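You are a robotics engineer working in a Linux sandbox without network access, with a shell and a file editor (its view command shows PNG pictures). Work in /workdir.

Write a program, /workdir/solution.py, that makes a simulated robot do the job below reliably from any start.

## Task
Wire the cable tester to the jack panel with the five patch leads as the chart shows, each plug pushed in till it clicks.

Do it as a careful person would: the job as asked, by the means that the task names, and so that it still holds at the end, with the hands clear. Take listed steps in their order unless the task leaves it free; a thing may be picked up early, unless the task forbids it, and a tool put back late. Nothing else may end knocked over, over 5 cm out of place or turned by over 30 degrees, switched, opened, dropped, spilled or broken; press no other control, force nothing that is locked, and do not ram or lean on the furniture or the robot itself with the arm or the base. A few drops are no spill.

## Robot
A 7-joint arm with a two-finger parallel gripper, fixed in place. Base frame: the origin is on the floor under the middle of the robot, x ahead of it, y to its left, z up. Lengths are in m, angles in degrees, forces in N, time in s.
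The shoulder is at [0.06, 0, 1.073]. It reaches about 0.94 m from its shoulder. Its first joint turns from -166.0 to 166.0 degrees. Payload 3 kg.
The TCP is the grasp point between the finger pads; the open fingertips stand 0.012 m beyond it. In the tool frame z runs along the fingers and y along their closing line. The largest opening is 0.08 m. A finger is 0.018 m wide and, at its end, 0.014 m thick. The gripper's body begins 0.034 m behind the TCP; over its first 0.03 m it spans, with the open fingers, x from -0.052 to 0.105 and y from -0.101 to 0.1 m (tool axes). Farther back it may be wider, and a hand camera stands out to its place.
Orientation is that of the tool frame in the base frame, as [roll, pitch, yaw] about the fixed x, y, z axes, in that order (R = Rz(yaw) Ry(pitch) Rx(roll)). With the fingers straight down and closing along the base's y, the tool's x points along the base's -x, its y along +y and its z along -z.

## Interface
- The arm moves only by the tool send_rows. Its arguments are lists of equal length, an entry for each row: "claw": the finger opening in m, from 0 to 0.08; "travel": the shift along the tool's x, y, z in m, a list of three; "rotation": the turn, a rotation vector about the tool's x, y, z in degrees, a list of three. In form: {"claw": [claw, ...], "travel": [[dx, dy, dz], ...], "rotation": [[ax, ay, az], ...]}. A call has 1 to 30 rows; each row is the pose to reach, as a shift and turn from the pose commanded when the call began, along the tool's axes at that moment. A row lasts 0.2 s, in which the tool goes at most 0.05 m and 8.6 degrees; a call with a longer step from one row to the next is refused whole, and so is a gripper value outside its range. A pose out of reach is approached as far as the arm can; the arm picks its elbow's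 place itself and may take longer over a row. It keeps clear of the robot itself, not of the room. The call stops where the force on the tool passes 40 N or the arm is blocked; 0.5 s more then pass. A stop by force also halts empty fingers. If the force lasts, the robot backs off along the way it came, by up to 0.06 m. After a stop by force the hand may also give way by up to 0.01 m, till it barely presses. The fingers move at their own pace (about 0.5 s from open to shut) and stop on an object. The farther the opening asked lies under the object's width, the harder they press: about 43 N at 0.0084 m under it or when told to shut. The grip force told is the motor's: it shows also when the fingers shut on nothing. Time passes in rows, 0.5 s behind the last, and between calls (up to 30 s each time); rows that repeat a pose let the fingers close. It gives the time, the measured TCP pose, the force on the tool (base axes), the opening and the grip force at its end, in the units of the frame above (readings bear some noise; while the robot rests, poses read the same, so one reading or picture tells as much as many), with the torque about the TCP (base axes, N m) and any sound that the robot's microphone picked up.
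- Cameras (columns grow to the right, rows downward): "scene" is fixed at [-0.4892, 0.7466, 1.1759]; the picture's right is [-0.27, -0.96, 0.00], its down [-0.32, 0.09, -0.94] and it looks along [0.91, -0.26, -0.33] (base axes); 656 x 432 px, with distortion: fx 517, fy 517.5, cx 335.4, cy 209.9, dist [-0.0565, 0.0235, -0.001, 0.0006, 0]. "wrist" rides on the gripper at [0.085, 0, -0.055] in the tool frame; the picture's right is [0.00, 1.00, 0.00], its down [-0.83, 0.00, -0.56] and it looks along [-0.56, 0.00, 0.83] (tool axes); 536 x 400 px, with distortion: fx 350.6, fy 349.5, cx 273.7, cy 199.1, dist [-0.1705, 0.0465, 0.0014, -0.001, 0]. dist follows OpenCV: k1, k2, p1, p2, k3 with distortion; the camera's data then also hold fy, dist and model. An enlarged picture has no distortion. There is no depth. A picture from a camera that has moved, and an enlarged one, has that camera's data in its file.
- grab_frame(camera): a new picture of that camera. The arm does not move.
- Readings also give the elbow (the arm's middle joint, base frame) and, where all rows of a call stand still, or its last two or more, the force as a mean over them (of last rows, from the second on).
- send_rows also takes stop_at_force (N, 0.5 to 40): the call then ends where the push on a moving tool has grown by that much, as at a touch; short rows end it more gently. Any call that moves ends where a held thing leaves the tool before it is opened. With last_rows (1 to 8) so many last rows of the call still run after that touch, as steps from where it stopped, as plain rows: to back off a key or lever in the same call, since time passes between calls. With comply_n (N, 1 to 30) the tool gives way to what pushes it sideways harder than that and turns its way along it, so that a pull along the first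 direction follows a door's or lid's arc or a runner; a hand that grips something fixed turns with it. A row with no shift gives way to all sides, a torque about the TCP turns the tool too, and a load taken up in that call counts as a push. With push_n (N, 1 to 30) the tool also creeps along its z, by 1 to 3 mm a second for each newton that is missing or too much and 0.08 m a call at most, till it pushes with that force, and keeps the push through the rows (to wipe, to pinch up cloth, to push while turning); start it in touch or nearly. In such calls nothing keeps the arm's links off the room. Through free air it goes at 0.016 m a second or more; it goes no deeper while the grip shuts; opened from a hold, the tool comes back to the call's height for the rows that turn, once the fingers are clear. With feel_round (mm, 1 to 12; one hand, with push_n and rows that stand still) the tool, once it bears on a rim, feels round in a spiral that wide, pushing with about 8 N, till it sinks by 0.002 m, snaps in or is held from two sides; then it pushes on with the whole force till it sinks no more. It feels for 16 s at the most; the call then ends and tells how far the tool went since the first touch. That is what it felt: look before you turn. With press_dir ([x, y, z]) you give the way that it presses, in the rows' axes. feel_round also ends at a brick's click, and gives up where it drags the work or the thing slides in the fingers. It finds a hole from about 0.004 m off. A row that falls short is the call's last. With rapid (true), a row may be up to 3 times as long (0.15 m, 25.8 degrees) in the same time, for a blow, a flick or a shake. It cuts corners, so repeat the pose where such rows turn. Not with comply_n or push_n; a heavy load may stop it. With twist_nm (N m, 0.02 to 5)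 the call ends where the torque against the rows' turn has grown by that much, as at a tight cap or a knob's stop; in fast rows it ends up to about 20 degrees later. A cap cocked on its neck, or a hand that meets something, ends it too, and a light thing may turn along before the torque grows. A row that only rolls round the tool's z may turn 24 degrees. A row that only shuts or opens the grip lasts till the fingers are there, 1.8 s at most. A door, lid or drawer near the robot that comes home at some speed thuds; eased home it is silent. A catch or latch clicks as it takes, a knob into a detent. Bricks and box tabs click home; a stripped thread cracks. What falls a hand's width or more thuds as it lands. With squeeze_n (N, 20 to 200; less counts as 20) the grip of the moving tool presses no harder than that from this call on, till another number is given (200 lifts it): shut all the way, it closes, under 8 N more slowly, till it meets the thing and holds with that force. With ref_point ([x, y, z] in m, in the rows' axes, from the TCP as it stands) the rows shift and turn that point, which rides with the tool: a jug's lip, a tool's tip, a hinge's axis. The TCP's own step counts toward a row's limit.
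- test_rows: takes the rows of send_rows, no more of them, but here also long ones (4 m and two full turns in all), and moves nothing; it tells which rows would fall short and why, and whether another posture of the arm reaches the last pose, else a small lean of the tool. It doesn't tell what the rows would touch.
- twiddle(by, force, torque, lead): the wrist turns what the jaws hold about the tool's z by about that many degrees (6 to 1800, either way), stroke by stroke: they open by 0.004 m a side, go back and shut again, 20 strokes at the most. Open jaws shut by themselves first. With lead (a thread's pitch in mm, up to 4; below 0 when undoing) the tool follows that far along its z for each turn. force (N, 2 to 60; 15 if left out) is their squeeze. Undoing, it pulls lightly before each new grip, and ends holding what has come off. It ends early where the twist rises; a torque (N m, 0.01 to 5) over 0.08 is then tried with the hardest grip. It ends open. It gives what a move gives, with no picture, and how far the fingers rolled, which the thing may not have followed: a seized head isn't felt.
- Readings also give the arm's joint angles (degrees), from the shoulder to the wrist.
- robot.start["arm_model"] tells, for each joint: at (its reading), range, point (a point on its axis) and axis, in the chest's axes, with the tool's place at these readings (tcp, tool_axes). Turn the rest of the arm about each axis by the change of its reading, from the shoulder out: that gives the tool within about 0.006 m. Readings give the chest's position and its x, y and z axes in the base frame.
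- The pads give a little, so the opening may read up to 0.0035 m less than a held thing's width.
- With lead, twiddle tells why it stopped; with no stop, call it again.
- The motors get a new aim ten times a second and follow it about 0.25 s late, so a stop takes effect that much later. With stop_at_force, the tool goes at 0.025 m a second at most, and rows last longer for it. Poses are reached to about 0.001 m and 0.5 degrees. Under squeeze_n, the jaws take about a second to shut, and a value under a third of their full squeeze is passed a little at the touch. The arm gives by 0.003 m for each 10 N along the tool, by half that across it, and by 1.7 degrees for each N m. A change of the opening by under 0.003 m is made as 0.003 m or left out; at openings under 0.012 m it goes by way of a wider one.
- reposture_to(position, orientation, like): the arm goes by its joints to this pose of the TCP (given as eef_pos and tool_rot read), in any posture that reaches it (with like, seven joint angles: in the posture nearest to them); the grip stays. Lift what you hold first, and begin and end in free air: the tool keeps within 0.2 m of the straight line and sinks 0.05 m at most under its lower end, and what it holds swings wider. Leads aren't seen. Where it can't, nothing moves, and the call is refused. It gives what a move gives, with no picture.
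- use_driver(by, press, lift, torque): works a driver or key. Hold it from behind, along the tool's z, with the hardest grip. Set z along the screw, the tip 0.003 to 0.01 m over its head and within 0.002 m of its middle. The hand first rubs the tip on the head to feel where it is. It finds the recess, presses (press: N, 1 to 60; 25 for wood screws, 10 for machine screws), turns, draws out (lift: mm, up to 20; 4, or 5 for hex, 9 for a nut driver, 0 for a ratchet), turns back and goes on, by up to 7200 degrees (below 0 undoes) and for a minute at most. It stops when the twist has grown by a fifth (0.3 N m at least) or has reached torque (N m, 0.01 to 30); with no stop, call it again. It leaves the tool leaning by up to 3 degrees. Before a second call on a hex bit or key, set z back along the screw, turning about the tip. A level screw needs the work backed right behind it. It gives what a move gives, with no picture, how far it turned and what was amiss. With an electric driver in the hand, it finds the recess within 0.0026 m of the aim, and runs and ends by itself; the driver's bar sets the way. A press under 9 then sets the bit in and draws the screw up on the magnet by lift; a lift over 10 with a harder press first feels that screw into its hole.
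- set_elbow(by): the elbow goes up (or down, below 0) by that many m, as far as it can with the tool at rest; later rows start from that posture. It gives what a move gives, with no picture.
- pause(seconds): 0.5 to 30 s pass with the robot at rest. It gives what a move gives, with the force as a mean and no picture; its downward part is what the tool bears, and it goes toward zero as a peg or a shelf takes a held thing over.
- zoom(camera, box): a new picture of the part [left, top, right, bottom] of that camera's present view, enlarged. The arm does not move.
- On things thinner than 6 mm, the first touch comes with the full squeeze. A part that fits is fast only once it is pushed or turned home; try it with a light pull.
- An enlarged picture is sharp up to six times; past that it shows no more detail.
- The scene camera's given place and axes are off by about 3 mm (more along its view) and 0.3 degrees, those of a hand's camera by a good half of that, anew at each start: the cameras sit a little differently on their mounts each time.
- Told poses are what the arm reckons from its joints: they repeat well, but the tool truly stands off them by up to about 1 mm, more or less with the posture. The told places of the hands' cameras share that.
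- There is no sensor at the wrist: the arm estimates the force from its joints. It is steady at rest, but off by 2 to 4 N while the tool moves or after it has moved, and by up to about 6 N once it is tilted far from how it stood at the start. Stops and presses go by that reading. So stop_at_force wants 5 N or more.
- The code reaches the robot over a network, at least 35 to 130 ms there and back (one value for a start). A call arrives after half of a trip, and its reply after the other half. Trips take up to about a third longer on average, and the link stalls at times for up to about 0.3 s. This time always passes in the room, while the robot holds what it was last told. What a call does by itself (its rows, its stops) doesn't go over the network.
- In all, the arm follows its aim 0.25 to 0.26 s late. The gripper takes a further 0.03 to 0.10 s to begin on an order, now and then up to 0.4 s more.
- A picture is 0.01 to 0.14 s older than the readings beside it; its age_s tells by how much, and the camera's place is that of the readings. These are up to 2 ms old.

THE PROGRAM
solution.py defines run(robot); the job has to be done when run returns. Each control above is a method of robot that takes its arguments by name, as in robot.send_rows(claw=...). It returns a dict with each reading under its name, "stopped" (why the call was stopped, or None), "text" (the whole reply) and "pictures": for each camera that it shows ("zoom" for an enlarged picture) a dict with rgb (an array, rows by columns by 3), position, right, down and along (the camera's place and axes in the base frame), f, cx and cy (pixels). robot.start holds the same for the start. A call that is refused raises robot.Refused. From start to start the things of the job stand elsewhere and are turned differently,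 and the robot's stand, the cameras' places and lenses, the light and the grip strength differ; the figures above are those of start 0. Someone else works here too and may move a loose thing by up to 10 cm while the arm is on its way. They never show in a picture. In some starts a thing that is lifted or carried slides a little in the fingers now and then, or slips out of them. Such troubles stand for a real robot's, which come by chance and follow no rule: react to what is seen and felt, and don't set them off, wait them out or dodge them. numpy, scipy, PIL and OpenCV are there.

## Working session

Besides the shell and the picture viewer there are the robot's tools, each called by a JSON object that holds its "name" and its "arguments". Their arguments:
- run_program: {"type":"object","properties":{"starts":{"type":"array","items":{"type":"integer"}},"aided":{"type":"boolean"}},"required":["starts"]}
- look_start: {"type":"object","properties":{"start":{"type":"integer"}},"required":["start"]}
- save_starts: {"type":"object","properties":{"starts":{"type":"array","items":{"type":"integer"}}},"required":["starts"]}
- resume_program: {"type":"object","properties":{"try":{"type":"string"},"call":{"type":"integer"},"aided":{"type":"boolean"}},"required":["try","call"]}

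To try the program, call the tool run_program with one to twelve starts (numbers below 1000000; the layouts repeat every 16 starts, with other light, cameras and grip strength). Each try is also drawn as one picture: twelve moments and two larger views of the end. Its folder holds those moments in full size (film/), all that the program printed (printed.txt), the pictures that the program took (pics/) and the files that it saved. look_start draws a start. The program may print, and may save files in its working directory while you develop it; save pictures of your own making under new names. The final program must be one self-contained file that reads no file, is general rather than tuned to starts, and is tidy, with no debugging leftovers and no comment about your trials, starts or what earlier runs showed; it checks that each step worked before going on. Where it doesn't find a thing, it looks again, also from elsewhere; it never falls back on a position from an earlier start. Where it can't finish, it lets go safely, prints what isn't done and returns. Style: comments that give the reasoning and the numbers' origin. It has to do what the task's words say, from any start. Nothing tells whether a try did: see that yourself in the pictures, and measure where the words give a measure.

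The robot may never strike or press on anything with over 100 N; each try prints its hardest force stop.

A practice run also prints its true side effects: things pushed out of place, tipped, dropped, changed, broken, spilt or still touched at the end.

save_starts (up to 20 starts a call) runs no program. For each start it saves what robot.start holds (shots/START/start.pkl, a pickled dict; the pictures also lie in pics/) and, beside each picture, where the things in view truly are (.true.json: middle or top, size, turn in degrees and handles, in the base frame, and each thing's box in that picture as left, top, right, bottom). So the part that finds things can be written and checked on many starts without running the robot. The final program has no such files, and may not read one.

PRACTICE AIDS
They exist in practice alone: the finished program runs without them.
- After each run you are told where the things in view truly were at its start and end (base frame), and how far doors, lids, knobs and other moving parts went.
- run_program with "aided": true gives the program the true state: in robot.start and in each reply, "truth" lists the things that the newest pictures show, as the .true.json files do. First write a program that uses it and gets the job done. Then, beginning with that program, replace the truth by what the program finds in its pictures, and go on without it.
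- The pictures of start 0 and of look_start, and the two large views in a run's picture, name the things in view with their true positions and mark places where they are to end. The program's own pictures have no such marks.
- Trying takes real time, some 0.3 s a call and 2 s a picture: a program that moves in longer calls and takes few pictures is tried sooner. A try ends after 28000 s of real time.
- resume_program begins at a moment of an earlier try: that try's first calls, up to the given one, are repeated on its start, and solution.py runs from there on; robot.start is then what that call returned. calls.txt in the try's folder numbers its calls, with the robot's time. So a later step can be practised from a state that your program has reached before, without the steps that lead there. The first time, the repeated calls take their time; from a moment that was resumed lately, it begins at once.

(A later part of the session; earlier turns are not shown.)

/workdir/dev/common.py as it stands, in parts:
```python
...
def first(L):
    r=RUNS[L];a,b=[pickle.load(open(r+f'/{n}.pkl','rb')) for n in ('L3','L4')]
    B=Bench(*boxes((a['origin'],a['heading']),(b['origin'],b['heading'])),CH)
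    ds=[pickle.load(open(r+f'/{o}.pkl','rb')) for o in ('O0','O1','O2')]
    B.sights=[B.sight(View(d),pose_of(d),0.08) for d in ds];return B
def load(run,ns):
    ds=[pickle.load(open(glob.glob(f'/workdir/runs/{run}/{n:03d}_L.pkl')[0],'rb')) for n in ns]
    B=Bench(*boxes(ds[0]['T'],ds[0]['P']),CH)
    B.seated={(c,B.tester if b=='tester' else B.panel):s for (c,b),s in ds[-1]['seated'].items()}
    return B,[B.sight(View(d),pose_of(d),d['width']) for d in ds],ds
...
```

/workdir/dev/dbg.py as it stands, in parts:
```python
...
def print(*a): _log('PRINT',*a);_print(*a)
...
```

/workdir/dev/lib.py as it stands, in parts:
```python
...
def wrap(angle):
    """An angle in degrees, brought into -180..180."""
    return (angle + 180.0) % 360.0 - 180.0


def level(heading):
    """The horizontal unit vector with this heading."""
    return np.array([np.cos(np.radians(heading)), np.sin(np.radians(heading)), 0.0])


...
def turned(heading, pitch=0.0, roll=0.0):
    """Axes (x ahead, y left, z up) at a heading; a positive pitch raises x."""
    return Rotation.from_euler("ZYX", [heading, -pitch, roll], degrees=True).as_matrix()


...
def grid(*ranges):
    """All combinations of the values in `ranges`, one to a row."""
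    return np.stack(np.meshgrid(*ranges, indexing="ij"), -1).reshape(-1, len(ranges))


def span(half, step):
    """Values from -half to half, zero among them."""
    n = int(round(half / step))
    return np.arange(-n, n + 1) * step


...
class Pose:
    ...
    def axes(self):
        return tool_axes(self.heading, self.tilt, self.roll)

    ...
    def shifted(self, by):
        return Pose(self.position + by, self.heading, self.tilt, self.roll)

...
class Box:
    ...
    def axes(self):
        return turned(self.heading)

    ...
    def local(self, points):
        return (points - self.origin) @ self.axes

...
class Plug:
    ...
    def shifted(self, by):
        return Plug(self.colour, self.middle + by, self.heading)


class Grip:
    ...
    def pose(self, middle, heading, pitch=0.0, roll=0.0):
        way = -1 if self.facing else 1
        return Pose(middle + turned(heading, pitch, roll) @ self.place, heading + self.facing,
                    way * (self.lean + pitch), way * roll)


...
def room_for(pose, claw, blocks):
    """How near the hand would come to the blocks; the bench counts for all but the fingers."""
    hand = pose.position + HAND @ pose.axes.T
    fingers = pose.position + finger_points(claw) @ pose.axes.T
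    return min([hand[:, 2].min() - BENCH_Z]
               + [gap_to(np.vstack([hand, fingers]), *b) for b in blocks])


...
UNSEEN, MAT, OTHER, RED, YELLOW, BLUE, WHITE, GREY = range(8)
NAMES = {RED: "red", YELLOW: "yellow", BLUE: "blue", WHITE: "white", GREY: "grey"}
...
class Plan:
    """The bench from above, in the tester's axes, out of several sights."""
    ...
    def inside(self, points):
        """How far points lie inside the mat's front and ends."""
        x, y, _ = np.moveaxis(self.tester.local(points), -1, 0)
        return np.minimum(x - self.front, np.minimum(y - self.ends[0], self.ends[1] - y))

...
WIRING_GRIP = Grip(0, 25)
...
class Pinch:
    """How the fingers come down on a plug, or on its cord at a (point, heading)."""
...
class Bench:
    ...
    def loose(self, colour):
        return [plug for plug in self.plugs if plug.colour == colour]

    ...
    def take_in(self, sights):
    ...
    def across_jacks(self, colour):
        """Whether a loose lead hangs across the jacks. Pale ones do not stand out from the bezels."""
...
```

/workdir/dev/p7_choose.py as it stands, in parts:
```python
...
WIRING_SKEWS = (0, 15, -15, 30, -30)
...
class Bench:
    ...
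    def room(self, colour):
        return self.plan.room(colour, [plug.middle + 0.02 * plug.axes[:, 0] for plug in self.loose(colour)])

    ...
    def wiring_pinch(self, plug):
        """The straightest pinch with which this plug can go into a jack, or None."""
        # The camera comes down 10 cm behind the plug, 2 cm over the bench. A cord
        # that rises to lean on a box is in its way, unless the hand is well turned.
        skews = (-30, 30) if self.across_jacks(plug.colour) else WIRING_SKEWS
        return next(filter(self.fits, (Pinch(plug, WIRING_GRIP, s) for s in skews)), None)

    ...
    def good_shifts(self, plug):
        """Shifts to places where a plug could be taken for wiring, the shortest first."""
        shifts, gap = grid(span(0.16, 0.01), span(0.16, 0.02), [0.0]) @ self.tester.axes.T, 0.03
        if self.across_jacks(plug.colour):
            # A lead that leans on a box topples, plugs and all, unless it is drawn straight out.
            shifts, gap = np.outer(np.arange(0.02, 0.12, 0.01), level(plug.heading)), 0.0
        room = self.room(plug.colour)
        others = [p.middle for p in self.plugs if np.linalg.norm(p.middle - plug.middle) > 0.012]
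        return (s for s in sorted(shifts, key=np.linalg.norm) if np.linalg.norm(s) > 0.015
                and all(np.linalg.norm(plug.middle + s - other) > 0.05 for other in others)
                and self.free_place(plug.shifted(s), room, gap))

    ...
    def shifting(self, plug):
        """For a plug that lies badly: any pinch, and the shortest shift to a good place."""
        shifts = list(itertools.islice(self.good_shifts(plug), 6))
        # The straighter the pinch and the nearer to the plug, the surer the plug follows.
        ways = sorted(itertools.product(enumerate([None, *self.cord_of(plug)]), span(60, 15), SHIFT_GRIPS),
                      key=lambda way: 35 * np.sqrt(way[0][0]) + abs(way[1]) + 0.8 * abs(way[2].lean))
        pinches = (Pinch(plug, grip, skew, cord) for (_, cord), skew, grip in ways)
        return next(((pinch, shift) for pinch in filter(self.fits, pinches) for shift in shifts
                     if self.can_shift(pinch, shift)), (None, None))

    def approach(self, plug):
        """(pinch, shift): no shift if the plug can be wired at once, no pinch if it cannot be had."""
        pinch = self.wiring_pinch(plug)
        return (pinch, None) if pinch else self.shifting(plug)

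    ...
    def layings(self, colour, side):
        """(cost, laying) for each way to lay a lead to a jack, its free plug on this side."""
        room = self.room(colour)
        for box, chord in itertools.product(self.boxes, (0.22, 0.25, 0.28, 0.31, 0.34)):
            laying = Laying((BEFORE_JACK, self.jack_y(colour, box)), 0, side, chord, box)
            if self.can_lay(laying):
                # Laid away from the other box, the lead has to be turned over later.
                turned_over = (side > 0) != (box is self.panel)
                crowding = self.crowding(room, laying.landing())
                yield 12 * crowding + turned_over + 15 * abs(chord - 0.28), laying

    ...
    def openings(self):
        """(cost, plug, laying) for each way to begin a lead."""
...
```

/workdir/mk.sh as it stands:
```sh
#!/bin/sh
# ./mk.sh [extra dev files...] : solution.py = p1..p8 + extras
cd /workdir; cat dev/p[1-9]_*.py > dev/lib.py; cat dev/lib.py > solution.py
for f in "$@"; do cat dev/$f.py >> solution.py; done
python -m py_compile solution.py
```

View /workdir/pics/t.png

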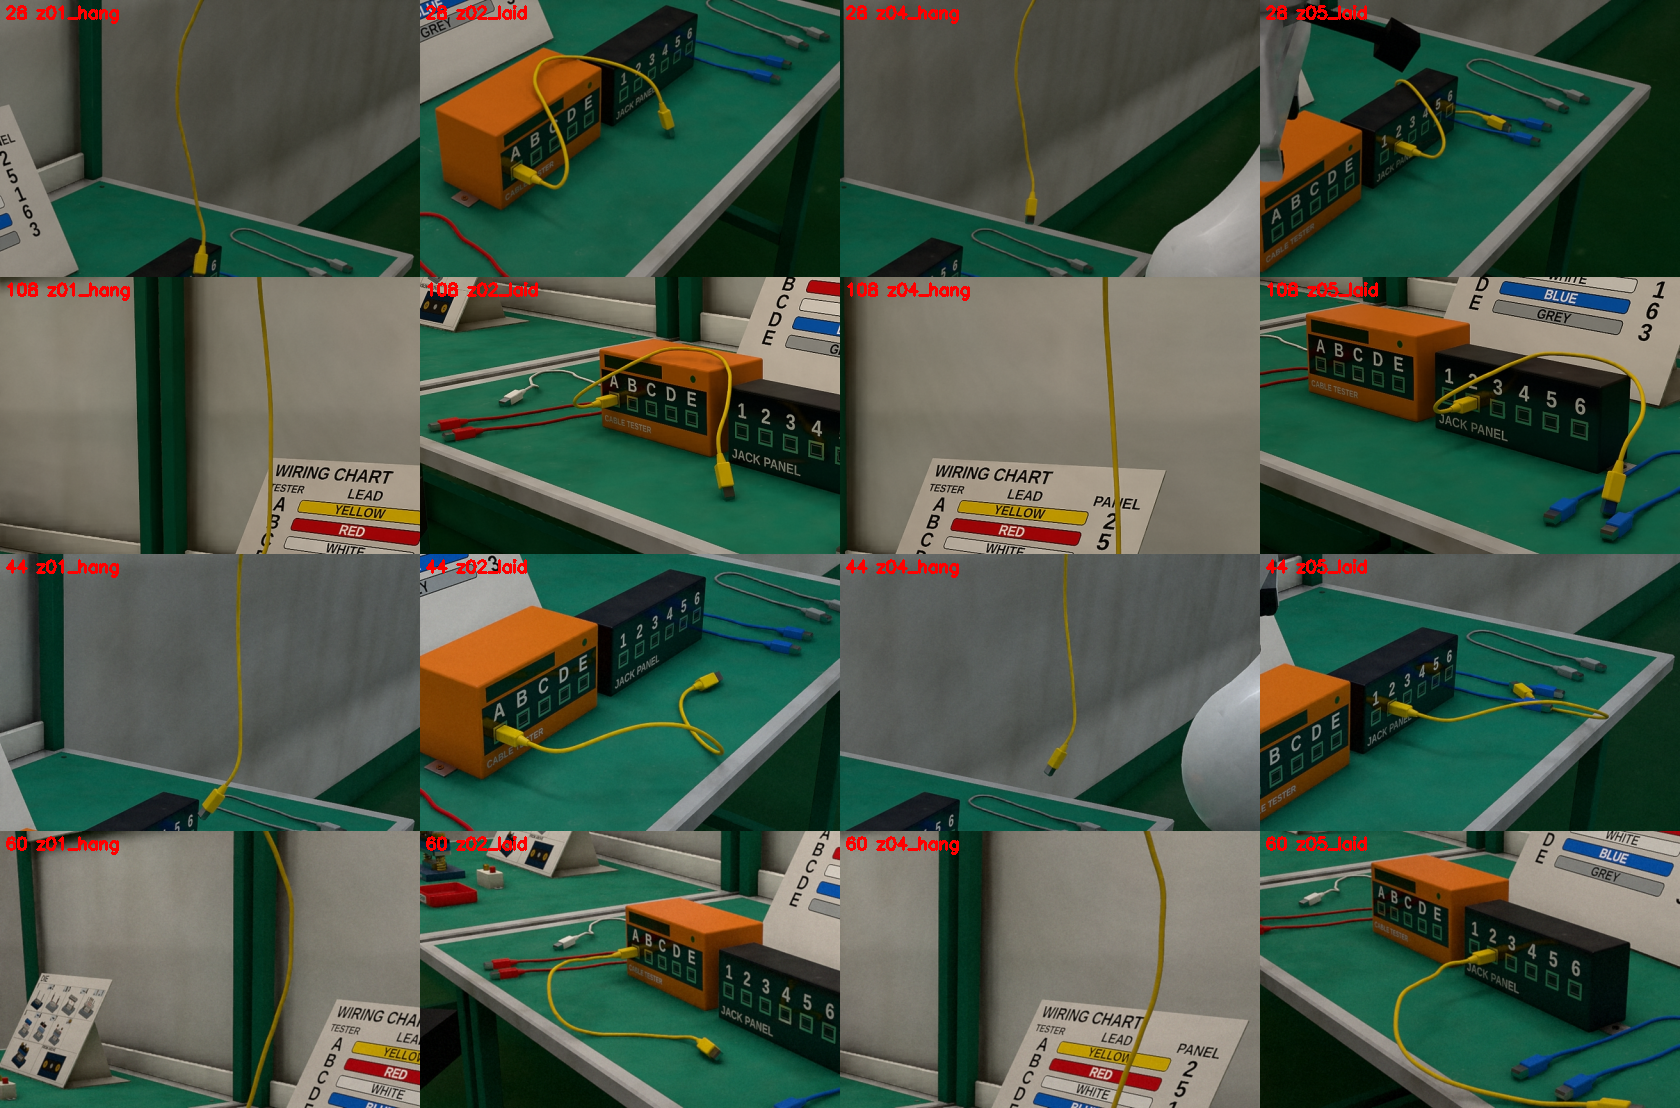

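```bash
cd /workdir; python - <<'E'
import glob,re
for d in sorted(glob.glob('runs/07[1-6]_start*')):
    n=int(d.split('start')[1])
    if n%16!=12: continue
    L=open(d+'/log.txt').read().split('\n')
    out=[];k=0
    for l in L:
        if 'take yellow' in l: out.append(l.split('take yellow')[1].split('twist')[0].strip().replace('skew ','s'));k=1
        elif k and 'set down' in l: out.append(l.split('set down')[1].replace(' ',''))
        elif k and 'PRINT' in l: out.append('!'+l.split('PRINT')[1][:34].strip())
        elif k and ' lay ' in l: out.append(l.split(' lay ')[1][:16].strip())
        elif k and 'in hand' in l: out.append('tilt'+l.split('tilt')[1].split()[0]); break
        if len(out)>7: break
    t=re.findall(r'^\[(\d+)s',L[-2]) if len(L)>2 else ''
    print(d[5:].replace('_start','/'),t,' | '.join(out))
E
grep -n "def room_for" -A22 dev/p*.py | head -60; grep -n "HAND\|def hand_points" dev/p[1-4]*.py | head
```

```text
071/140 ['1582'] 180 0 s0 | [-144,40,-25] | 0 25 s-15 | tester -1.0 0.34 | 0 0 s0 cord | [-171,-39,-30] | 0 25 s0 | !Trying again, as the yellow plug
071/156 ['2306'] 180 -25 s0 | !Trying again, as the fingers did | 180 0 s15 | [-135,41,-26] | 0 25 s-30 | tester -1.0 0.34 | 0 0 s45 | [-145,-127,-26]
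071/172 ['1930'] 180 -25 s0 | !Trying again, as the fingers did | 180 0 s15 | [-136,42,-26] | 0 25 s-30 | tester -1.0 0.34 | panel 1 0.28 | 0 0 s0 cord
071/188 ['1076'] 180 -25 s0 | [-139,40,-26] | 180 -25 s0 cord | [-95,44,-28] | 0 25 s0 | tester -1.0 0.34 | K -1.0 0.14 [  0 | [6,267,-27]
071/204 ['1431'] 180 -25 s0 | !Trying again, as the fingers did | 180 0 s15 | [-144,41,-26] | 0 25 s-15 | tester -1.0 0.34 | panel 1 0.28 | 0 0 s0 cord
071/220 ['4384'] 180 0 s0 | [-144,40,-26] | 0 25 s0 | !Trying again, as the fingers did | 0 25 s-30 cord | [-83,207,-28] | 180 0 s0 cord | [-136,54,-31]
073/236 ['1712'] 180 0 s15 | [-134,43,-26] | 0 25 s-30 | tester -1.0 0.34 | 0 0 s45 | [-144,-130,-26] | 0 25 s0 | panel 1.0 0.25
073/252 ['955'] 180 0 s15 | [-135,43,-26] | 0 25 s-15 cord | [-83,193,-28] | 180 0 s0 cord | [-113,53,-30] | panel 1.0 0.28 | 0 25 s15
073/268 ['1849'] 180 0 s15 | [-135,41,-26] | 0 25 s-30 | tester -1.0 0.34 | panel 1 0.28 | 0 0 s0 cord | [-183,4,-31] | 0 25 s-30
073/284 ['1405'] 180 0 s15 | [-144,41,-26] | 0 25 s-15 | tester -1.0 0.34 | 0 25 s15 | 0 25 s15 | 0 25 s15 | !Trying again, as the fingers did
073/300 ['1236'] 180 0 s0 | [-143,40,-26] | 0 25 s-15 | tester -1.0 0.34 | 0 0 s0 cord | [-169,-49,-31] | 0 25 s0 | 0 25 s0
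073/316 ['1268'] 180 0 s15 | [-144,40,-25] | 0 25 s-15 | tester -1.0 0.34 | 0 25 s15 | 0 25 s15 | !Trying again, as the yellow plug | panel 1 0.28
074/332 ['2987'] 180 0 s0 | [-144,41,-25] | 0 25 s0 | !Trying again, as the fingers miss | !Trying again, as the yellow plug | 180 -25 s0 cord | [-107,87,-28] | 0 25 s-15
074/348 ['1080'] 180 0 s0 | [-144,40,-25] | 0 25 s0 | !Trying again, as the fingers miss | 180 -25 s0 cord | [-107,87,-27] | 0 25 s30 | 0 25 s30
074/364 ['1407'] 180 0 s0 | [-134,42,-26] | 0 25 s30 | tester -1.0 0.28 | 180 0 s-60 | !Trying again, as the fingers miss | 180 0 s-15 | [-138,-183,-26]
074/380 ['1404'] 180 0 s0 | [-144,41,-27] | 0 25 s0 | !Trying again, as the fingers miss | 180 0 s0 | [-139,-14,-27] | 0 25 s0 | tester -1.0 0.28
074/396 ['1214'] 180 0 s0 | [-143,40,-26] | 0 25 s0 | !Trying again, as the fingers miss | 180 0 s0 | [-136,78,-26] | 0 25 s0 | !Trying again, as the fingers did
074/412 ['1359'] 180 0 s0 | !Trying again, as the yellow plug | 0 25 s30 | tester -1.0 0.28 | 0 25 s0 | !Trying again, as the yellow plug | 0 25 s30 | !Trying again, as the yellow plug
075/428 ['838'] 180 0 s0 | [-144,40,-26] | 0 25 s-30 | tester -1.0 0.28 | 180 0 s0 | !Trying again, as the fingers miss | 0 25 s30 | panel 1.0 0.28
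075/444 ['2262'] 180 0 s0 | [-143,41,-26] | 0 25 s-30 | tester -1.0 0.28 | !Trying again, as the yellow plug | !Trying again, as the yellow plug | !Trying again, as the yellow plug | !Trying again, as the yellow plug
075/460 ['1924'] 180 0 s0 | [-143,40,-26] | 0 25 s-30 | tester -1.0 0.28 | 180 -25 s0 | [-138,-163,-27] | !Trying again, as the yellow plug | !Trying again, as the yellow plug
075/476 ['4527'] 180 0 s0 | [-134,42,-26] | 0 25 s-30 | tester -1.0 0.28 | 180 0 s0 | !Trying again, as the fingers miss | panel 1 0.28 | 0 25 s0
075/492 ['6255'] 180 0 s0 | [-135,42,-26] | 0 25 s-30 | tester -1.0 0.28 | 180 0 s15 | !Trying again, as the fingers miss | panel 1 0.28 | 0 25 s0
075/508 ['923'] 180 0 s0 | [-135,42,-26] | 0 25 s-30 | tester -1.0 0.28 | 180 0 s0 | !Trying again, as the fingers miss | 0 25 s15 | tester -1.0 0.28
075/524 ['1465'] 180 0 s0 | [-143,43,-26] | 0 25 s-30 | tester -1.0 0.28 | 180 -25 s0 | [-139,-160,-27] | !Trying again, as the yellow plug | !Trying again, as the yellow plug
075/540 ['3706'] 180 0 s0 | [-134,40,-26] | 0 25 s-30 | tester -1.0 0.28 | 180 -25 s0 | [-139,-161,-26] | !Trying again, as the yellow plug | !Trying again, as the yellow plug
076/108 ['281'] 180 0 s0 | [-134,40,-26] | 0 25 s-30 | tester -1 0.34 | tilt93
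076/12 ['374'] 180 0 s0 | [-135,40,-26] | !the yellow plug cannot be gripped | !the yellow plug cannot be gripped | 180 -25 s0 | [-144,95,-27] | 0 0 s0 | [-146,41,-26]
076/124 ['463'] 180 0 s0 | [-143,41,-26] | !the yellow plug cannot be gripped | 180 0 s0 cord | [-115,139,-30] | 0 25 s0 | 0 25 s0 | 0 25 s0
076/28 ['289'] 180 0 s0 | [-135,40,-26] | 0 25 s-30 | tester -1 0.28 | tilt93
076/44 ['302'] 180 0 s0 | [-143,40,-26] | 0 25 s-15 | tester -1 0.34 | tilt99
076/60 ['316'] 180 0 s0 | [-144,39,-26] | 0 25 s-15 | tester -1 0.34 | tilt99
076/76 ['427'] 180 0 s0 | [-143,41,-28] | !the yellow plug cannot be gripped | 180 0 s0 | [-139,90,-28] | 0 0 s0 | [-150,39,-28] | 0 25 s0
076/92 ['383'] 180 0 s0 | [-134,40,-26] | 0 25 s-30 | tester -1 0.28 | !the yellow plug slipped out of th | 180 -25 s0 | [-138,-154,-26] | 0 0 s30 cord
dev/p4_plan.py:74:def room_for(pose, claw, blocks):
dev/p4_plan.py-75-    """How near the hand would come to the blocks; the bench counts for all but the fingers."""
dev/p4_plan.py-76-    hand = pose.position + HAND @ pose.axes.T
dev/p4_plan.py-77-    fingers = pose.position + finger_points(claw) @ pose.axes.T
dev/p4_plan.py-78-    return min([hand[:, 2].min() - BENCH_Z]
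dev/p4_plan.py-79-               + [gap_to(np.vstack([hand, fingers]), *b) for b in blocks])
dev/p4_plan.py:52:HAND = np.vstack([block((-0.022, -0.103, -0.05), (0.022, 0.103, -0.034)),
dev/p4_plan.py:76:    hand = pose.position + HAND @ pose.axes.T
```

```bash
cd /workdir; cat dev/common.py; cat dev/dbg.py | head -120; cat dev/sumr.py
```

```text
import sys,pickle,glob,time,os;sys.path.insert(0,'/workdir/dev')
from lib import *
np.set_printoptions(linewidth=200,suppress=True,precision=3)
RUNS=sorted(glob.glob('/workdir/runs/009*')+glob.glob('/workdir/runs/01[01]*'),key=lambda r:int(r.split('start')[1])%16)
CH={WHITE:(2,0),YELLOW:(0,1),RED:(1,4),BLUE:(3,5),GREY:(4,2)}
def pose_of(d):
    h,ro,dip=Rotation.from_matrix(d['axes']@np.diag([-1.,1,-1])).as_euler('ZXY',degrees=True);return Pose(d['tcp'],h,-dip,ro)
def boxes(t,p):
    T=Box('tester',5,.101,.1,.062);T.origin,T.heading=t;P=Box('panel',6,.113,.05,.049);P.origin,P.heading=p;return T,P
def first(L):
    r=RUNS[L];a,b=[pickle.load(open(r+f'/{n}.pkl','rb')) for n in ('L3','L4')]
    B=Bench(*boxes((a['origin'],a['heading']),(b['origin'],b['heading'])),CH)
    ds=[pickle.load(open(r+f'/{o}.pkl','rb')) for o in ('O0','O1','O2')]
    B.sights=[B.sight(View(d),pose_of(d),0.08) for d in ds];return B
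def load(run,ns):
    ds=[pickle.load(open(glob.glob(f'/workdir/runs/{run}/{n:03d}_L.pkl')[0],'rb')) for n in ns]
    B=Bench(*boxes(ds[0]['T'],ds[0]['P']),CH)
    B.seated={(c,B.tester if b=='tester' else B.panel):s for (c,b),s in ds[-1]['seated'].items()}
    return B,[B.sight(View(d),pose_of(d),d['width']) for d in ds],ds
PAL=np.array([(0,0,0),(20,90,60),(90,60,90),(255,0,0),(255,255,0),(0,80,255),(255,255,255),(140,140,140)],np.uint8)


# ================= practice add-on (not part of the final program)
import pickle, time
T0=time.process_time()
DBG=dict(n=0,truth=[],t0=time.time())
def _J(a): return str(np.round(a.reply['joint angles']).astype(int).tolist()).replace(' ','')
def _mm(B,p): return np.round(B.tester.local(np.array(p))*1000).astype(int).tolist()
def _keep(tag,job,v):
    DBG['n']+=1;arm=job.arm;B=job.bench
    pickle.dump(dict(rgb=v.rgb,position=v.origin,right=v.axes[0],down=v.axes[1],along=v.axes[2],f=v.focal[0],fy=v.focal[1],cx=v.centre[0],cy=v.centre[1],dist=v.dist,tcp=arm.pose.position,axes=arm.axes,width=arm.width,truth=DBG['truth'],
        T=B and (B.tester.origin,B.tester.heading),P=B and (B.panel.origin,B.panel.heading),seated=B and {(c,b.name):s for (c,b),s in B.seated.items()}),open(f"{DBG['n']:03d}_{tag}.pkl",'wb'))
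def _look(self):
    r=self.call(self.robot.grab_frame,camera='wrist');DBG['truth']=r.get('truth',[])
    v=View(r['pictures']['wrist'],self.axes@self.camera_shift);_keep('L',DBG['job'],v);return v
Arm.look=_look
def _true(colour,near):
    ts=[t for t in DBG['truth'] if t['name']==NAMES[colour]+' patch plug']
    return min(ts,key=lambda t:np.linalg.norm(t['centre']-near),default=None)
def _wrap(cls,name,before=None,after=None):
    f=getattr(cls,name)
    def g(self,*a,**k):
        if before: before(self,*a)
        r=f(self,*a,**k)
        if after: after(self,r,*a)
        return r
    setattr(cls,name,g)
def _log(*a):
    open('log.txt','a').write(f"[{DBG['job'].arm.reply['t']:.0f}s #{DBG['n']} c{DBG['calls']}] "+' '.join(str(x) for x in a)+'\n')
DBG['calls']=0
class _Spy:
    def __init__(s,r): s.r=r
    def __getattr__(s,n):
        v=getattr(s.r,n)
        if n in ('start','Refused'): return v
        def g(**k):
            DBG['calls']+=1
            try: r=v(**k)
            except s.r.Refused as e: _log('REFUSED',n,e);raise
            if 'joint angles' in r: open('joints.txt','a').write(f"{DBG['calls']} {n} {np.round(r['joint angles']).astype(int).tolist()} {r['eef_pos']} {r['wrist_force']}\n")
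            if n=='pause' and 'truth' in s.r.start: DBG['calls']+=1;s.r.grab_frame(camera='scene')
            if n=='reposture_to': DBG['rep']=DBG.get('rep',0)+1
            if r.get('stopped') and n!='test_rows':
                key=__import__('re').sub(r'[0-9.]+','#',r['stopped'])
                DBG.setdefault('why',collections.Counter())[key[:90]]+=1
                if not ('stop_at_force' in k or 'push_n' in k) or 'passed' in key or 'block' in key or DBG['why'][key[:90]]==1: _log('STOPPED',n,[x for x in k if x not in ('claw','travel','rotation')],r['stopped'][:130],r['wrist_force'],r['eef_pos'])
            if 'heard' in r['text'] and 'snap' not in r['text']: _log('HEARD',[l for l in r['text'].split('\n') if 'heard' in l])
            return r
        return g
_init=Job.__init__
def _i(self,robot): DBG['job']=self;_init(self,_Spy(robot))
Job.__init__=_i
def _sv(j,r):
    B=j.bench;_log('survey',len(B.sights),'seated',''.join(NAMES[c][0]+b.name[0].upper()+' ' for c,b in B.seated),'|',' '.join(f"{NAMES[p.colour][0]}{_mm(B,p.middle)[:2]}h{wrap(p.heading-B.tester.heading):.0f}" for p in sorted(B.plugs,key=lambda p:p.colour)).replace(', ',','))
_wrap(Job,'survey',after=_sv)
def _lc(j,r,plug,h):
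    if r is None: return _log(' close',NAMES[plug.colour],'NONE')
    t=_true(plug.colour,plug.middle)
    _log(' close',NAMES[plug.colour],'sc',round(r.score,2),'moved',np.round((r.middle-plug.middle)@plug.axes*1000,1)[:2],*(['err',np.round((r.middle-t['centre'])@r.axes*1000+(1,0,0),1),round(wrap(r.heading-t['yaw']-90)),'size',t['size'],'tilt',t['tilt'],t['foot_top_z']] if t else []))
_wrap(Job,'look_closely',after=_lc)
_wrap(Job,'take',before=lambda j,p:_log(' take',NAMES[p.plug.colour],p.grip.facing,p.grip.lean,'skew',p.skew,'cord'*p.on_cord,'twist',round(p.pose.twist),*(['roll',p.pose.roll] if p.pose.roll else [])),after=lambda j,r,p:_log('  w',j.arm.width,'F',j.arm.reply['grasp_force'],'dz',round((j.arm.pose.position[2]-p.pose.position[2])*1000,1),_J(j.arm)))
_wrap(Job,'lay',before=lambda j,l:_log(' lay',l.box.name if l.box else 'K',l.side,l.chord,*([] if l.box else [np.round(l.end*1000),l.heading])))
_wrap(Job,'set_down',before=lambda j,p:_log(' set down',_mm(j.bench,p.position)))
_wrap(Job,'haul',before=lambda j,p:_log(' HAUL',NAMES[p.plug.colour]))
_wrap(Job,'press_home',before=lambda j:_log(' PRESS HOME'))
_wrap(Job,'unhook',before=lambda j:_log(' UNHOOK'))
_wrap(Job,'unplug',before=lambda j,c,b:_log(' UNPLUG',NAMES[c],b.name))
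def _pre(arm,d,f,s):
    if DBG["job"].held is None: DBG["p0"]=arm.pose.position;return
    j=DBG['job']
    if 'truth' in j.robot.start:
        arm.look();want=arm.pose.position-(turned(heading_of(d),arm.pose.tilt-25)@WIRING_GRIP.place)
        t=_true(j.held.plug.colour,want)
        if t: _log('  in hand',np.round((t['centre']-want)@turned(heading_of(d))*1000-(1,0,0),1),'tilt',t['tilt'],'yaw',round(wrap(t['yaw']+90-heading_of(d))),'w',arm.width)
    DBG['p0']=arm.pose.position
def _post(arm,r,d,f,s):
    _log('  push',f,s,r,np.round((arm.pose.position-DBG['p0'])@turned(heading_of(d))*1000,1),_J(arm),'' if r else str(arm.reply['stopped'])[18:70])
_wrap(Arm,'push',_pre,_post)
def _mv(arm,r,*way):
    if not r and not arm.reply['stopped']: _log('  short',np.round((way[-1].position-arm.pose.position)*1000),round(way[-1].heading-arm.pose.heading),_J(arm))
_wrap(Arm,'move',after=_mv)
_print=print
def print(*a): _log('PRINT',*a);_print(*a)
_run=run
def run(robot):
    try: _run(robot)
    finally: _log('end; real',round(time.time()-DBG['t0']),'cpu',round(time.process_time()-T0),'repostures',DBG.get('rep'),dict(DBG.get('why',{})))
# sumr.py RUN : one block per start with the notable events
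import sys,glob,re
for d in sorted(glob.glob(f'/workdir/runs/{sys.argv[1]}_start*'),key=lambda d:int(d.split('start')[1])):
    n=int(d.split('start')[1]);L=open(d+'/log.txt').read().split('\n')
    cnt=lambda k:sum(k in l for l in L)
    print(f"== {n} (L{n%16}) rounds {cnt('survey')} shifts {cnt('set down')} unplug {cnt('UNPLUG')} pushF {sum('push' in l and 'False' in l for l in L)} roll {cnt(' roll ')} short {cnt(' short ')} refused {cnt('REFUSED')}",L[-2][:40])
    for l in L:
        if ('PRINT' in l and 'All five' not in l) or ('passed' in l and 'end;' not in l) or 'UNHOOK' in l or 'HAUL' in l or 'PRESS' in l or ('block' in l and 'end;' not in l) or ('HEARD' in l and 'pop' not in l): print('   ',l[:150])
```

```bash
cd /workdir; cp -r dev/p[1-8]_*.py /tmp/ 2>/dev/null; mkdir -p old/dev_ctx14; cp dev/p[1-8]_*.py old/dev_ctx14/; ./mk.sh; cat > /tmp/t1.py <<'E'
exec(open('/workdir/dev/common.py').read())
for run,ns in (('076_start12',(11,12,13,14)),('076_start28',(11,12,13,14)),('076_start44',(11,12,13,14)),('076_start60',(11,12,13,14)),('076_start92',(11,12,13,14)),('076_start108',(11,12,13,14)),('076_start124',(11,12,13,14))):
    B,S,ds=load(run,ns);B.take_in(S[:3]);B.plan=Plan(B.tester,S)
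    p=min(B.loose(YELLOW),key=lambda p:B.tester.local(p.middle)[1])
    print(run,np.round(B.tester.local(p.middle)*1000),round(wrap(p.heading-B.tester.heading)),B.across_jacks(YELLOW))
    for d in (0.06,0.07,0.08,0.09,0.10):
        q=p.shifted(d*level(p.heading))
        print('  ',d,'inside %.3f'%B.plan.inside(q.middle),[ (s,round(1000*room_for(Pinch(q,WIRING_GRIP,s).pose,Pinch(q,WIRING_GRIP,s).claw,B.box_blocks))) for s in (0,15,-15,30,-30)], round(Pinch(q,WIRING_GRIP,-15).pose.reach_left,3))
E
python /tmp/t1.py
```

```text
076_start12 [-68.  37. -37.] 178 True
   0.06 inside 0.052 [(0, 0), (15, 0), (-15, 0), (30, 2), (-30, 5)] 0.323
   0.07 inside 0.042 [(0, 4), (15, 3), (-15, 4), (30, 12), (-30, 15)] 0.333
   0.08 inside 0.032 [(0, 14), (15, 13), (-15, 14), (30, 21), (-30, 21)] 0.342
   0.09 inside 0.022 [(0, 21), (15, 21), (-15, 21), (30, 21), (-30, 21)] 0.352
   0.1 inside 0.012 [(0, 21), (15, 21), (-15, 21), (30, 21), (-30, 21)] 0.362
076_start28 [-67.  38. -37.] 178 True
   0.06 inside 0.055 [(0, 0), (15, 0), (-15, 0), (30, 1), (-30, 5)] 0.323
   0.07 inside 0.045 [(0, 3), (15, 2), (-15, 3), (30, 11), (-30, 15)] 0.333
   0.08 inside 0.035 [(0, 13), (15, 12), (-15, 13), (30, 21), (-30, 21)] 0.343
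   0.09 inside 0.025 [(0, 21), (15, 21), (-15, 21), (30, 21), (-30, 21)] 0.352
   0.1 inside 0.015 [(0, 21), (15, 21), (-15, 21), (30, 21), (-30, 21)] 0.362
076_start44 [-66.  38. -38.] 178 True
   0.06 inside 0.056 [(0, 0), (15, 0), (-15, 0), (30, 0), (-30, 4)] 0.322
   0.07 inside 0.046 [(0, 2), (15, 1), (-15, 2), (30, 10), (-30, 14)] 0.332
   0.08 inside 0.036 [(0, 12), (15, 11), (-15, 12), (30, 20), (-30, 20)] 0.341
   0.09 inside 0.026 [(0, 21), (15, 21), (-15, 21), (30, 21), (-30, 21)] 0.351
   0.1 inside 0.016 [(0, 21), (15, 21), (-15, 21), (30, 21), (-30, 21)] 0.36
076_start60 [-69.  38. -37.] 178 True
   0.06 inside 0.051 [(0, 0), (15, 0), (-15, 0), (30, 3), (-30, 6)] 0.324
   0.07 inside 0.041 [(0, 4), (15, 4), (-15, 5), (30, 13), (-30, 16)] 0.334
   0.08 inside 0.031 [(0, 14), (15, 14), (-15, 15), (30, 21), (-30, 21)] 0.343
   0.09 inside 0.021 [(0, 21), (15, 21), (-15, 21), (30, 21), (-30, 21)] 0.353
   0.1 inside 0.011 [(0, 21), (15, 21), (-15, 21), (30, 21), (-30, 21)] 0.362
076_start92 [-67.  37. -37.] 178 True
   0.06 inside 0.055 [(0, 0), (15, 0), (-15, 0), (30, 1), (-30, 5)] 0.323
   0.07 inside 0.045 [(0, 3), (15, 2), (-15, 3), (30, 11), (-30, 15)] 0.333
   0.08 inside 0.035 [(0, 13), (15, 12), (-15, 13), (30, 21), (-30, 21)] 0.342
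   0.09 inside 0.025 [(0, 21), (15, 21), (-15, 21), (30, 21), (-30, 21)] 0.352
   0.1 inside 0.015 [(0, 21), (15, 21), (-15, 21), (30, 21), (-30, 21)] 0.361
076_start108 [-67.  37. -38.] 178 True
   0.06 inside 0.053 [(0, 0), (15, 0), (-15, 0), (30, 1), (-30, 4)] 0.323
   0.07 inside 0.043 [(0, 2), (15, 2), (-15, 3), (30, 11), (-30, 14)] 0.332
   0.08 inside 0.033 [(0, 12), (15, 12), (-15, 13), (30, 20), (-30, 21)] 0.342
   0.09 inside 0.023 [(0, 21), (15, 21), (-15, 21), (30, 21), (-30, 21)] 0.351
   0.1 inside 0.013 [(0, 21), (15, 21), (-15, 21), (30, 21), (-30, 21)] 0.361
076_start124 [-65.  39. -37.] 177 True
   0.06 inside 0.059 [(0, 0), (15, 0), (-15, 0), (30, 0), (-30, 3)] 0.32
   0.07 inside 0.049 [(0, 0), (15, 0), (-15, 1), (30, 9), (-30, 13)] 0.33
   0.08 inside 0.039 [(0, 10), (15, 10), (-15, 11), (30, 19), (-30, 20)] 0.34
   0.09 inside 0.029 [(0, 20), (15, 20), (-15, 21), (30, 21), (-30, 21)] 0.349
   0.1 inside 0.019 [(0, 21), (15, 21), (-15, 21), (30, 21), (-30, 21)] 0.359
```

```bash
cd /workdir; python - <<'E'
p='dev/p7_choose.py';s=open(p).read()
def rep(a,b):
    global s
    assert s.count(a)==1,a
    s=s.replace(a,b)
rep("skews = (-30, 30) if self.across_jacks(plug.colour) else WIRING_SKEWS","skews = (-15, 15, -30, 30) if self.across_jacks(plug.colour) else WIRING_SKEWS")
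rep("unless the hand is well turned.","unless the hand is turned aside.")
rep('''        """Shifts to places where a plug could be taken for wiring, the shortest first."""
        shifts, gap = grid(span(0.16, 0.01), span(0.16, 0.02), [0.0]) @ self.tester.axes.T, 0.03
        if self.across_jacks(plug.colour):
            # A lead that leans on a box topples, plugs and all, unless it is drawn straight out.
            shifts, gap = np.outer(np.arange(0.02, 0.12, 0.01), level(plug.heading)), 0.0
''','''        """Shifts to places where a plug could be taken for wiring, the best first."""
        shifts = grid(span(0.16, 0.01), span(0.16, 0.02), [0.0]) @ self.tester.axes.T
        shifts, gap = sorted(shifts, key=np.linalg.norm), 0.03
        if self.across_jacks(plug.colour):
            # A lead that leans on a box topples, plugs and all, unless it is drawn straight
            # out. The farther it is drawn, the more room the hand has before the box.
            shifts, gap = np.outer(np.linspace(0.11, 0.02, 10), level(plug.heading)), 0.0
''')
rep("return (s for s in sorted(shifts, key=np.linalg.norm) if np.linalg.norm(s) > 0.015","return (s for s in shifts if np.linalg.norm(s) > 0.015")
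rep('''        room = self.room(colour)
        for box, chord in itertools.product(self.boxes, (0.22, 0.25, 0.28, 0.31, 0.34)):
''','''        room = self.room(colour)
        # A lead that has leant on a box is bent upward; spread wide, it lies flatter.
        best = 0.34 if self.across_jacks(colour) else 0.28
        for box, chord in itertools.product(self.boxes, (0.22, 0.25, 0.28, 0.31, 0.34)):
''')
rep("15 * abs(chord - 0.28), laying","15 * abs(chord - best), laying")
rep("any pinch, and the shortest shift to a good place.","any pinch, and a shift to a good place.")
open(p,'w').write(s)
E
./mk.sh dbg; cat > /tmp/t2.py <<'E'
exec(open('/workdir/dev/common.py').read())
for run in ('076_start12','076_start28','076_start44','076_start60','076_start92','076_start108','076_start124'):
    B,S,ds=load(run,(11,12,13));B.take_in(S)
    o=sorted(B.openings(),key=lambda o:o[0])[:2]
    for c,p,l in o: print(run,round(c,1),NAMES[p.colour],np.round(B.tester.local(p.middle)*1000),l.box.name,l.side,l.chord,B.approach(p)[1])
E
python /tmp/t2.py
```

```text
076_start12 -15.2 yellow [-68.  37. -37.] tester -1.0 0.34 [-0.059 -0.055  0.   ]
076_start12 -14.7 yellow [-68.  37. -37.] tester -1.0 0.31 [-0.059 -0.055  0.   ]
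076_start28 -15.2 yellow [-67.  38. -37.] tester -1.0 0.34 [-0.059 -0.055  0.   ]
076_start28 -14.7 yellow [-67.  38. -37.] tester -1.0 0.31 [-0.059 -0.055  0.   ]
076_start44 -15.2 yellow [-66.  38. -38.] tester -1.0 0.34 [-0.059 -0.055  0.   ]
076_start44 -14.7 yellow [-66.  38. -38.] tester -1.0 0.31 [-0.059 -0.055  0.   ]
076_start60 -15.2 yellow [-69.  38. -37.] tester -1.0 0.34 [-0.059 -0.055  0.   ]
076_start60 -14.7 yellow [-69.  38. -37.] tester -1.0 0.31 [-0.059 -0.055  0.   ]
076_start92 -15.2 yellow [-67.  37. -37.] tester -1.0 0.34 [-0.059 -0.055  0.   ]
076_start92 -14.7 yellow [-67.  37. -37.] tester -1.0 0.31 [-0.059 -0.055  0.   ]
076_start108 -15.2 yellow [-67.  37. -38.] tester -1.0 0.34 [-0.059 -0.055  0.   ]
076_start108 -14.7 yellow [-67.  37. -38.] tester -1.0 0.31 [-0.059 -0.055  0.   ]
076_start124 -15.2 yellow [-65.  39. -37.] tester -1.0 0.34 [-0.059 -0.055  0.   ]
076_start124 -14.7 yellow [-65.  39. -37.] tester -1.0 0.31 [-0.059 -0.055  0.   ]
```

{"name": "run_program", "arguments": {"starts": [556,572,588,700,716,732]}}

```text
start 556: the program ran to its end; ended at 885 s after 410 calls; force stops 0; side effects: none; picture: runs/077_start556/film.png
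truly, at the start (base frame, m): red patch lead middle [0.264, 0.462, 0.743]; red patch plug middle [0.171, 0.367, 0.746], turned 124.0 degrees; red patch plug middle [0.14, 0.413, 0.746], turned 123.0 degrees; yellow patch lead middle [0.37, 0.395, 0.811]; yellow patch plug middle [0.341, 0.312, 0.747], turned 133.0 degrees; yellow patch plug middle [0.303, 0.353, 0.748], turned 133.0 degrees; white patch lead middle [0.396, 0.23, 0.743]; white patch plug middle [0.512, 0.156, 0.746], turned -154.0 degrees; white patch plug middle [0.462, 0.131, 0.746], turned -154.0 degrees; blue patch lead middle [0.724, 0.062, 0.743]; blue patch plug middle [0.657, -0.051, 0.746], turned 141.0 degrees; blue patch plug middle [0.614, -0.015, 0.746], turned 141.0 degrees; grey patch lead middle [0.848, -0.069, 0.743]; grey patch plug middle [0.748, -0.158, 0.746], turned 120.0 degrees; grey patch plug middle [0.721, -0.109, 0.746], turned 120.0 degrees
truly, at the end (base frame, m): red patch lead middle [0.443, 0.176, 0.77]; red patch plug middle [0.617, 0.114, 0.785], turned -46.0 degrees; red patch plug middle [0.381, 0.35, 0.785], turned -45.0 degrees; yellow patch lead middle [0.38, 0.201, 0.768]; yellow patch plug middle [0.356, 0.376, 0.785], turned -45.0 degrees; yellow patch plug middle [0.541, 0.19, 0.785], turned -45.0 degrees; white patch lead middle [0.397, 0.169, 0.761]; white patch plug middle [0.407, 0.325, 0.785], turned -45.0 degrees; white patch plug middle [0.515, 0.216, 0.785], turned -46.0 degrees; blue patch lead middle [0.465, 0.124, 0.762]; blue patch plug middle [0.433, 0.299, 0.785], turned -44.0 degrees; blue patch plug middle [0.643, 0.089, 0.785], turned -45.0 degrees; grey patch lead middle [0.43, 0.146, 0.762]; grey patch plug middle [0.567, 0.165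, 0.785], turned -45.0 degrees; grey patch plug middle [0.458, 0.274, 0.785], turned -45.0 degrees
All five leads are wired as the chart shows.

start 572: the program ran to its end; ended at 949 s after 433 calls; force stops 0; side effects: none; picture: runs/077_start572/film.png
truly, at the start (base frame, m): red patch lead middle [0.264, 0.462, 0.743]; red patch plug middle [0.171, 0.367, 0.746], turned 124.0 degrees; red patch plug middle [0.14, 0.413, 0.746], turned 123.0 degrees; yellow patch lead middle [0.37, 0.394, 0.811]; yellow patch plug middle [0.341, 0.312, 0.747], turned 133.0 degrees; yellow patch plug middle [0.303, 0.353, 0.748], turned 133.0 degrees; white patch lead middle [0.396, 0.23, 0.743]; white patch plug middle [0.512, 0.156, 0.746], turned -154.0 degrees; white patch plug middle [0.462, 0.131, 0.746], turned -154.0 degrees; blue patch lead middle [0.724, 0.062, 0.743]; blue patch plug middle [0.657, -0.051, 0.746], turned 141.0 degrees; blue patch plug middle [0.614, -0.016, 0.746], turned 141.0 degrees; grey patch lead middle [0.848, -0.069, 0.743]; grey patch plug middle [0.748, -0.158, 0.746], turned 120.0 degrees; grey patch plug middle [0.721, -0.109, 0.746], turned 120.0 degrees
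truly, at the end (base frame, m): red patch lead middle [0.443, 0.176, 0.77]; red patch plug middle [0.618, 0.114, 0.785], turned -46.0 degrees; red patch plug middle [0.382, 0.35, 0.785], turned -45.0 degrees; yellow patch lead middle [0.378, 0.202, 0.768]; yellow patch plug middle [0.356, 0.376, 0.785], turned -45.0 degrees; yellow patch plug middle [0.541, 0.191, 0.785], turned -47.0 degrees; white patch lead middle [0.398, 0.168, 0.761]; white patch plug middle [0.407, 0.325, 0.785], turned -45.0 degrees; white patch plug middle [0.515, 0.216, 0.785], turned -46.0 degrees; blue patch lead middle [0.465, 0.124, 0.761]; blue patch plug middle [0.433, 0.299, 0.785], turned -44.0 degrees; blue patch plug middle [0.643, 0.089, 0.785], turned -45.0 degrees; grey patch lead middle [0.431, 0.145, 0.762]; grey patch plug middle [0.567, 0.165, 0.785], turned -45.0 degrees; grey patch plug middle [0.458, 0.274, 0.785], turned -45.0 degrees
Trying again, as the fingers missed the yellow plug.
All five leads are wired as the chart shows.

start 588: the program ran to its end; ended at 850 s after 387 calls; force stops 0; side effects: none; picture: runs/077_start588/film.png
truly, at the start (base frame, m): red patch lead middle [0.264, 0.462, 0.743]; red patch plug middle [0.171, 0.367, 0.746], turned 124.0 degrees; red patch plug middle [0.14, 0.413, 0.746], turned 123.0 degrees; yellow patch lead middle [0.37, 0.394, 0.811]; yellow patch plug middle [0.341, 0.312, 0.747], turned 133.0 degrees; yellow patch plug middle [0.303, 0.353, 0.748], turned 133.0 degrees; white patch lead middle [0.396, 0.23, 0.743]; white patch plug middle [0.512, 0.156, 0.746], turned -154.0 degrees; white patch plug middle [0.462, 0.131, 0.746], turned -154.0 degrees; blue patch lead middle [0.724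, 0.062, 0.743]; blue patch plug middle [0.657, -0.051, 0.746], turned 141.0 degrees; blue patch plug middle [0.614, -0.016, 0.746], turned 141.0 degrees; grey patch lead middle [0.848, -0.069, 0.743]; grey patch plug middle [0.748, -0.158, 0.746], turned 120.0 degrees; grey patch plug middle [0.721, -0.109, 0.746], turned 120.0 degrees
truly, at the end (base frame, m): red patch lead middle [0.443, 0.176, 0.77]; red patch plug middle [0.618, 0.114, 0.785], turned -45.0 degrees; red patch plug middle [0.382, 0.35, 0.785], turned -44.0 degrees; yellow patch lead middle [0.377, 0.202, 0.768]; yellow patch plug middle [0.356, 0.376, 0.785], turned -45.0 degrees; yellow patch plug middle [0.54, 0.19, 0.785], turned -47.0 degrees; white patch lead middle [0.398, 0.168, 0.761]; white patch plug middle [0.407, 0.325, 0.785], turned -45.0 degrees; white patch plug middle [0.515, 0.216, 0.785], turned -46.0 degrees; blue patch lead middle [0.465, 0.124, 0.762]; blue patch plug middle [0.433, 0.299, 0.785], turned -45.0 degrees; blue patch plug middle [0.643, 0.089, 0.785], turned -45.0 degrees; grey patch lead middle [0.431, 0.145, 0.763]; grey patch plug middle [0.567, 0.165, 0.785], turned -45.0 degrees; grey patch plug middle [0.458, 0.274, 0.785], turned -45.0 degrees
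All five leads are wired as the chart shows.

start 700: the program ran to its end; ended at 3179 s after 1421 calls; force stops 0; side effects: none; picture: runs/077_start700/film.png
truly, at the start (base frame, m): red patch lead middle [0.264, 0.462, 0.743]; red patch plug middle [0.171, 0.367, 0.746], turned 124.0 degrees; red patch plug middle [0.14, 0.413, 0.746], turned 123.0 degrees; yellow patch lead middle [0.37, 0.395, 0.811]; yellow patch plug middle [0.341, 0.312, 0.747], turned 133.0 degrees; yellow patch plug middle [0.303, 0.353, 0.748], turned 133.0 degrees; white patch lead middle [0.396, 0.23, 0.743]; white patch plug middle [0.512, 0.156, 0.746], turned -154.0 degrees; white patch plug middle [0.462, 0.131, 0.746], turned -154.0 degrees; blue patch lead middle [0.724, 0.062, 0.743]; blue patch plug middle [0.657, -0.051, 0.746], turned 141.0 degrees; blue patch plug middle [0.614, -0.015, 0.746], turned 141.0 degrees; grey patch lead middle [0.848, -0.069, 0.743]; grey patch plug middle [0.748, -0.158, 0.746], turned 120.0 degrees; grey patch plug middle [0.721, -0.109, 0.746], turned 120.0 degrees
truly, at the end (base frame, m): red patch lead middle [0.438, 0.167, 0.762]; red patch plug middle [0.382, 0.35, 0.785], turned -44.0 degrees; red patch plug middle [0.617, 0.114, 0.785], turned -46.0 degrees; yellow patch lead middle [0.395, 0.218, 0.772]; yellow patch plug middle [0.541, 0.191, 0.785], turned 134.0 degrees; yellow patch plug middle [0.356, 0.376, 0.785], turned -45.0 degrees; white patch lead middle [0.398, 0.169, 0.762]; white patch plug middle [0.407, 0.325, 0.785], turned -44.0 degrees; white patch plug middle [0.515, 0.216, 0.785], turned -47.0 degrees; blue patch lead middle [0.465, 0.123, 0.762]; blue patch plug middle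 [0.433, 0.299, 0.785], turned -44.0 degrees; blue patch plug middle [0.643, 0.089, 0.785], turned -46.0 degrees; grey patch lead middle [0.414, 0.148, 0.762]; grey patch plug middle [0.458, 0.274, 0.785], turned -45.0 degrees; grey patch plug middle [0.566, 0.165, 0.785], turned -46.0 degrees
Trying again, as the fingers missed the yellow plug.
Trying again, as the yellow plug lies on its side.
Trying again, as the yellow plug lies on its side.
Trying again, as the yellow plug did not click into the tester.
Trying again, as the yellow plug lies on its side.
Trying again, as the yellow plug lies on its side.
Trying again, as the yellow plug lies on its side.
Trying again, as the yellow plug lies on its side.
Trying again, as the yellow plug lies on its side.
Trying again, as the yellow plug lies on its side.
Trying again, as the yellow plug lies on its side.
Trying again, as the yellow plug lies on its side.
Trying again, as the yellow plug lies on its side.
Trying again, as the yellow plug lies on its side.
Trying again, as the fingers missed the yellow plug.
All five leads are wired as the chart shows.

start 716: the program ran to its end; ended at 979 s after 449 calls; force stops 0; side effects: none; picture: runs/077_start716/film.png
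truly, at the start (base frame, m): red patch lead middle [0.264, 0.462, 0.743]; red patch plug middle [0.171, 0.367, 0.746], turned 124.0 degrees; red patch plug middle [0.14, 0.413, 0.746], turned 123.0 degrees; yellow patch lead middle [0.37, 0.395, 0.811]; yellow patch plug middle [0.341, 0.312, 0.747], turned 133.0 degrees; yellow patch plug middle [0.303, 0.353, 0.748], turned 133.0 degrees; white patch lead middle [0.396, 0.23, 0.743]; white patch plug middle [0.512, 0.156, 0.746], turned -154.0 degrees; white patch plug middle [0.462, 0.131, 0.746], turned -154.0 degrees; blue patch lead middle [0.724, 0.062, 0.743]; blue patch plug middle [0.657, -0.051, 0.746], turned 141.0 degrees; blue patch plug middle [0.614, -0.015, 0.746], turned 141.0 degrees; grey patch lead middle [0.848, -0.069, 0.743]; grey patch plug middle [0.748, -0.158, 0.746], turned 120.0 degrees; grey patch plug middle [0.721, -0.109, 0.746], turned 120.0 degrees
truly, at the end (base frame, m): red patch lead middle [0.443, 0.176, 0.77]; red patch plug middle [0.618, 0.114, 0.785], turned -46.0 degrees; red patch plug middle [0.382, 0.35, 0.785], turned -44.0 degrees; yellow patch lead middle [0.379, 0.201, 0.768]; yellow patch plug middle [0.356, 0.375, 0.785], turned -45.0 degrees; yellow patch plug middle [0.541, 0.191, 0.785], turned -46.0 degrees; white patch lead middle [0.397, 0.169, 0.761]; white patch plug middle [0.407, 0.325, 0.785], turned -45.0 degrees; white patch plug middle [0.515, 0.216, 0.785], turned -47.0 degrees; blue patch lead middle [0.465, 0.124, 0.762]; blue patch plug middle [0.433, 0.299, 0.785], turned -45.0 degrees; blue patch plug middle [0.643, 0.089, 0.785], turned -45.0 degrees; grey patch lead middle [0.43, 0.145, 0.762]; grey patch plug middle [0.567, 0.165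, 0.785], turned -44.0 degrees; grey patch plug middle [0.458, 0.274, 0.785], turned -44.0 degrees
Trying again, as the white plug slipped out of the fingers.
All five leads are wired as the chart shows.

start 732: the program ran to its end; ended at 966 s after 439 calls; force stops 0; side effects: none; picture: runs/077_start732/film.png
truly, at the start (base frame, m): red patch lead middle [0.264, 0.462, 0.743]; red patch plug middle [0.171, 0.367, 0.746], turned 124.0 degrees; red patch plug middle [0.14, 0.413, 0.746], turned 123.0 degrees; yellow patch lead middle [0.37, 0.395, 0.811]; yellow patch plug middle [0.341, 0.312, 0.747], turned 133.0 degrees; yellow patch plug middle [0.303, 0.353, 0.748], turned 133.0 degrees; white patch lead middle [0.396, 0.23, 0.743]; white patch plug middle [0.512, 0.156, 0.746], turned -154.0 degrees; white patch plug middle [0.462, 0.131, 0.746], turned -154.0 degrees; blue patch lead middle [0.724, 0.062, 0.743]; blue patch plug middle [0.657, -0.051, 0.746], turned 141.0 degrees; blue patch plug middle [0.614, -0.015, 0.746], turned 141.0 degrees; grey patch lead middle [0.848, -0.069, 0.743]; grey patch plug middle [0.748, -0.158, 0.746], turned 120.0 degrees; grey patch plug middle [0.721, -0.109, 0.746], turned 120.0 degrees
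truly, at the end (base frame, m): red patch lead middle [0.443, 0.176, 0.77]; red patch plug middle [0.617, 0.114, 0.785], turned -46.0 degrees; red patch plug middle [0.382, 0.35, 0.785], turned -44.0 degrees; yellow patch lead middle [0.378, 0.201, 0.767]; yellow patch plug middle [0.355, 0.375, 0.785], turned -44.0 degrees; yellow patch plug middle [0.541, 0.191, 0.785], turned -46.0 degrees; white patch lead middle [0.398, 0.168, 0.761]; white patch plug middle [0.407, 0.325, 0.785], turned -44.0 degrees; white patch plug middle [0.515, 0.216, 0.785], turned -46.0 degrees; blue patch lead middle [0.464, 0.124, 0.762]; blue patch plug middle [0.433, 0.299, 0.785], turned -44.0 degrees; blue patch plug middle [0.643, 0.089, 0.785], turned -46.0 degrees; grey patch lead middle [0.43, 0.145, 0.762]; grey patch plug middle [0.567, 0.165, 0.785], turned -45.0 degrees; grey patch plug middle [0.457, 0.273, 0.785], turned -45.0 degrees
All five leads are wired as the chart shows.
```

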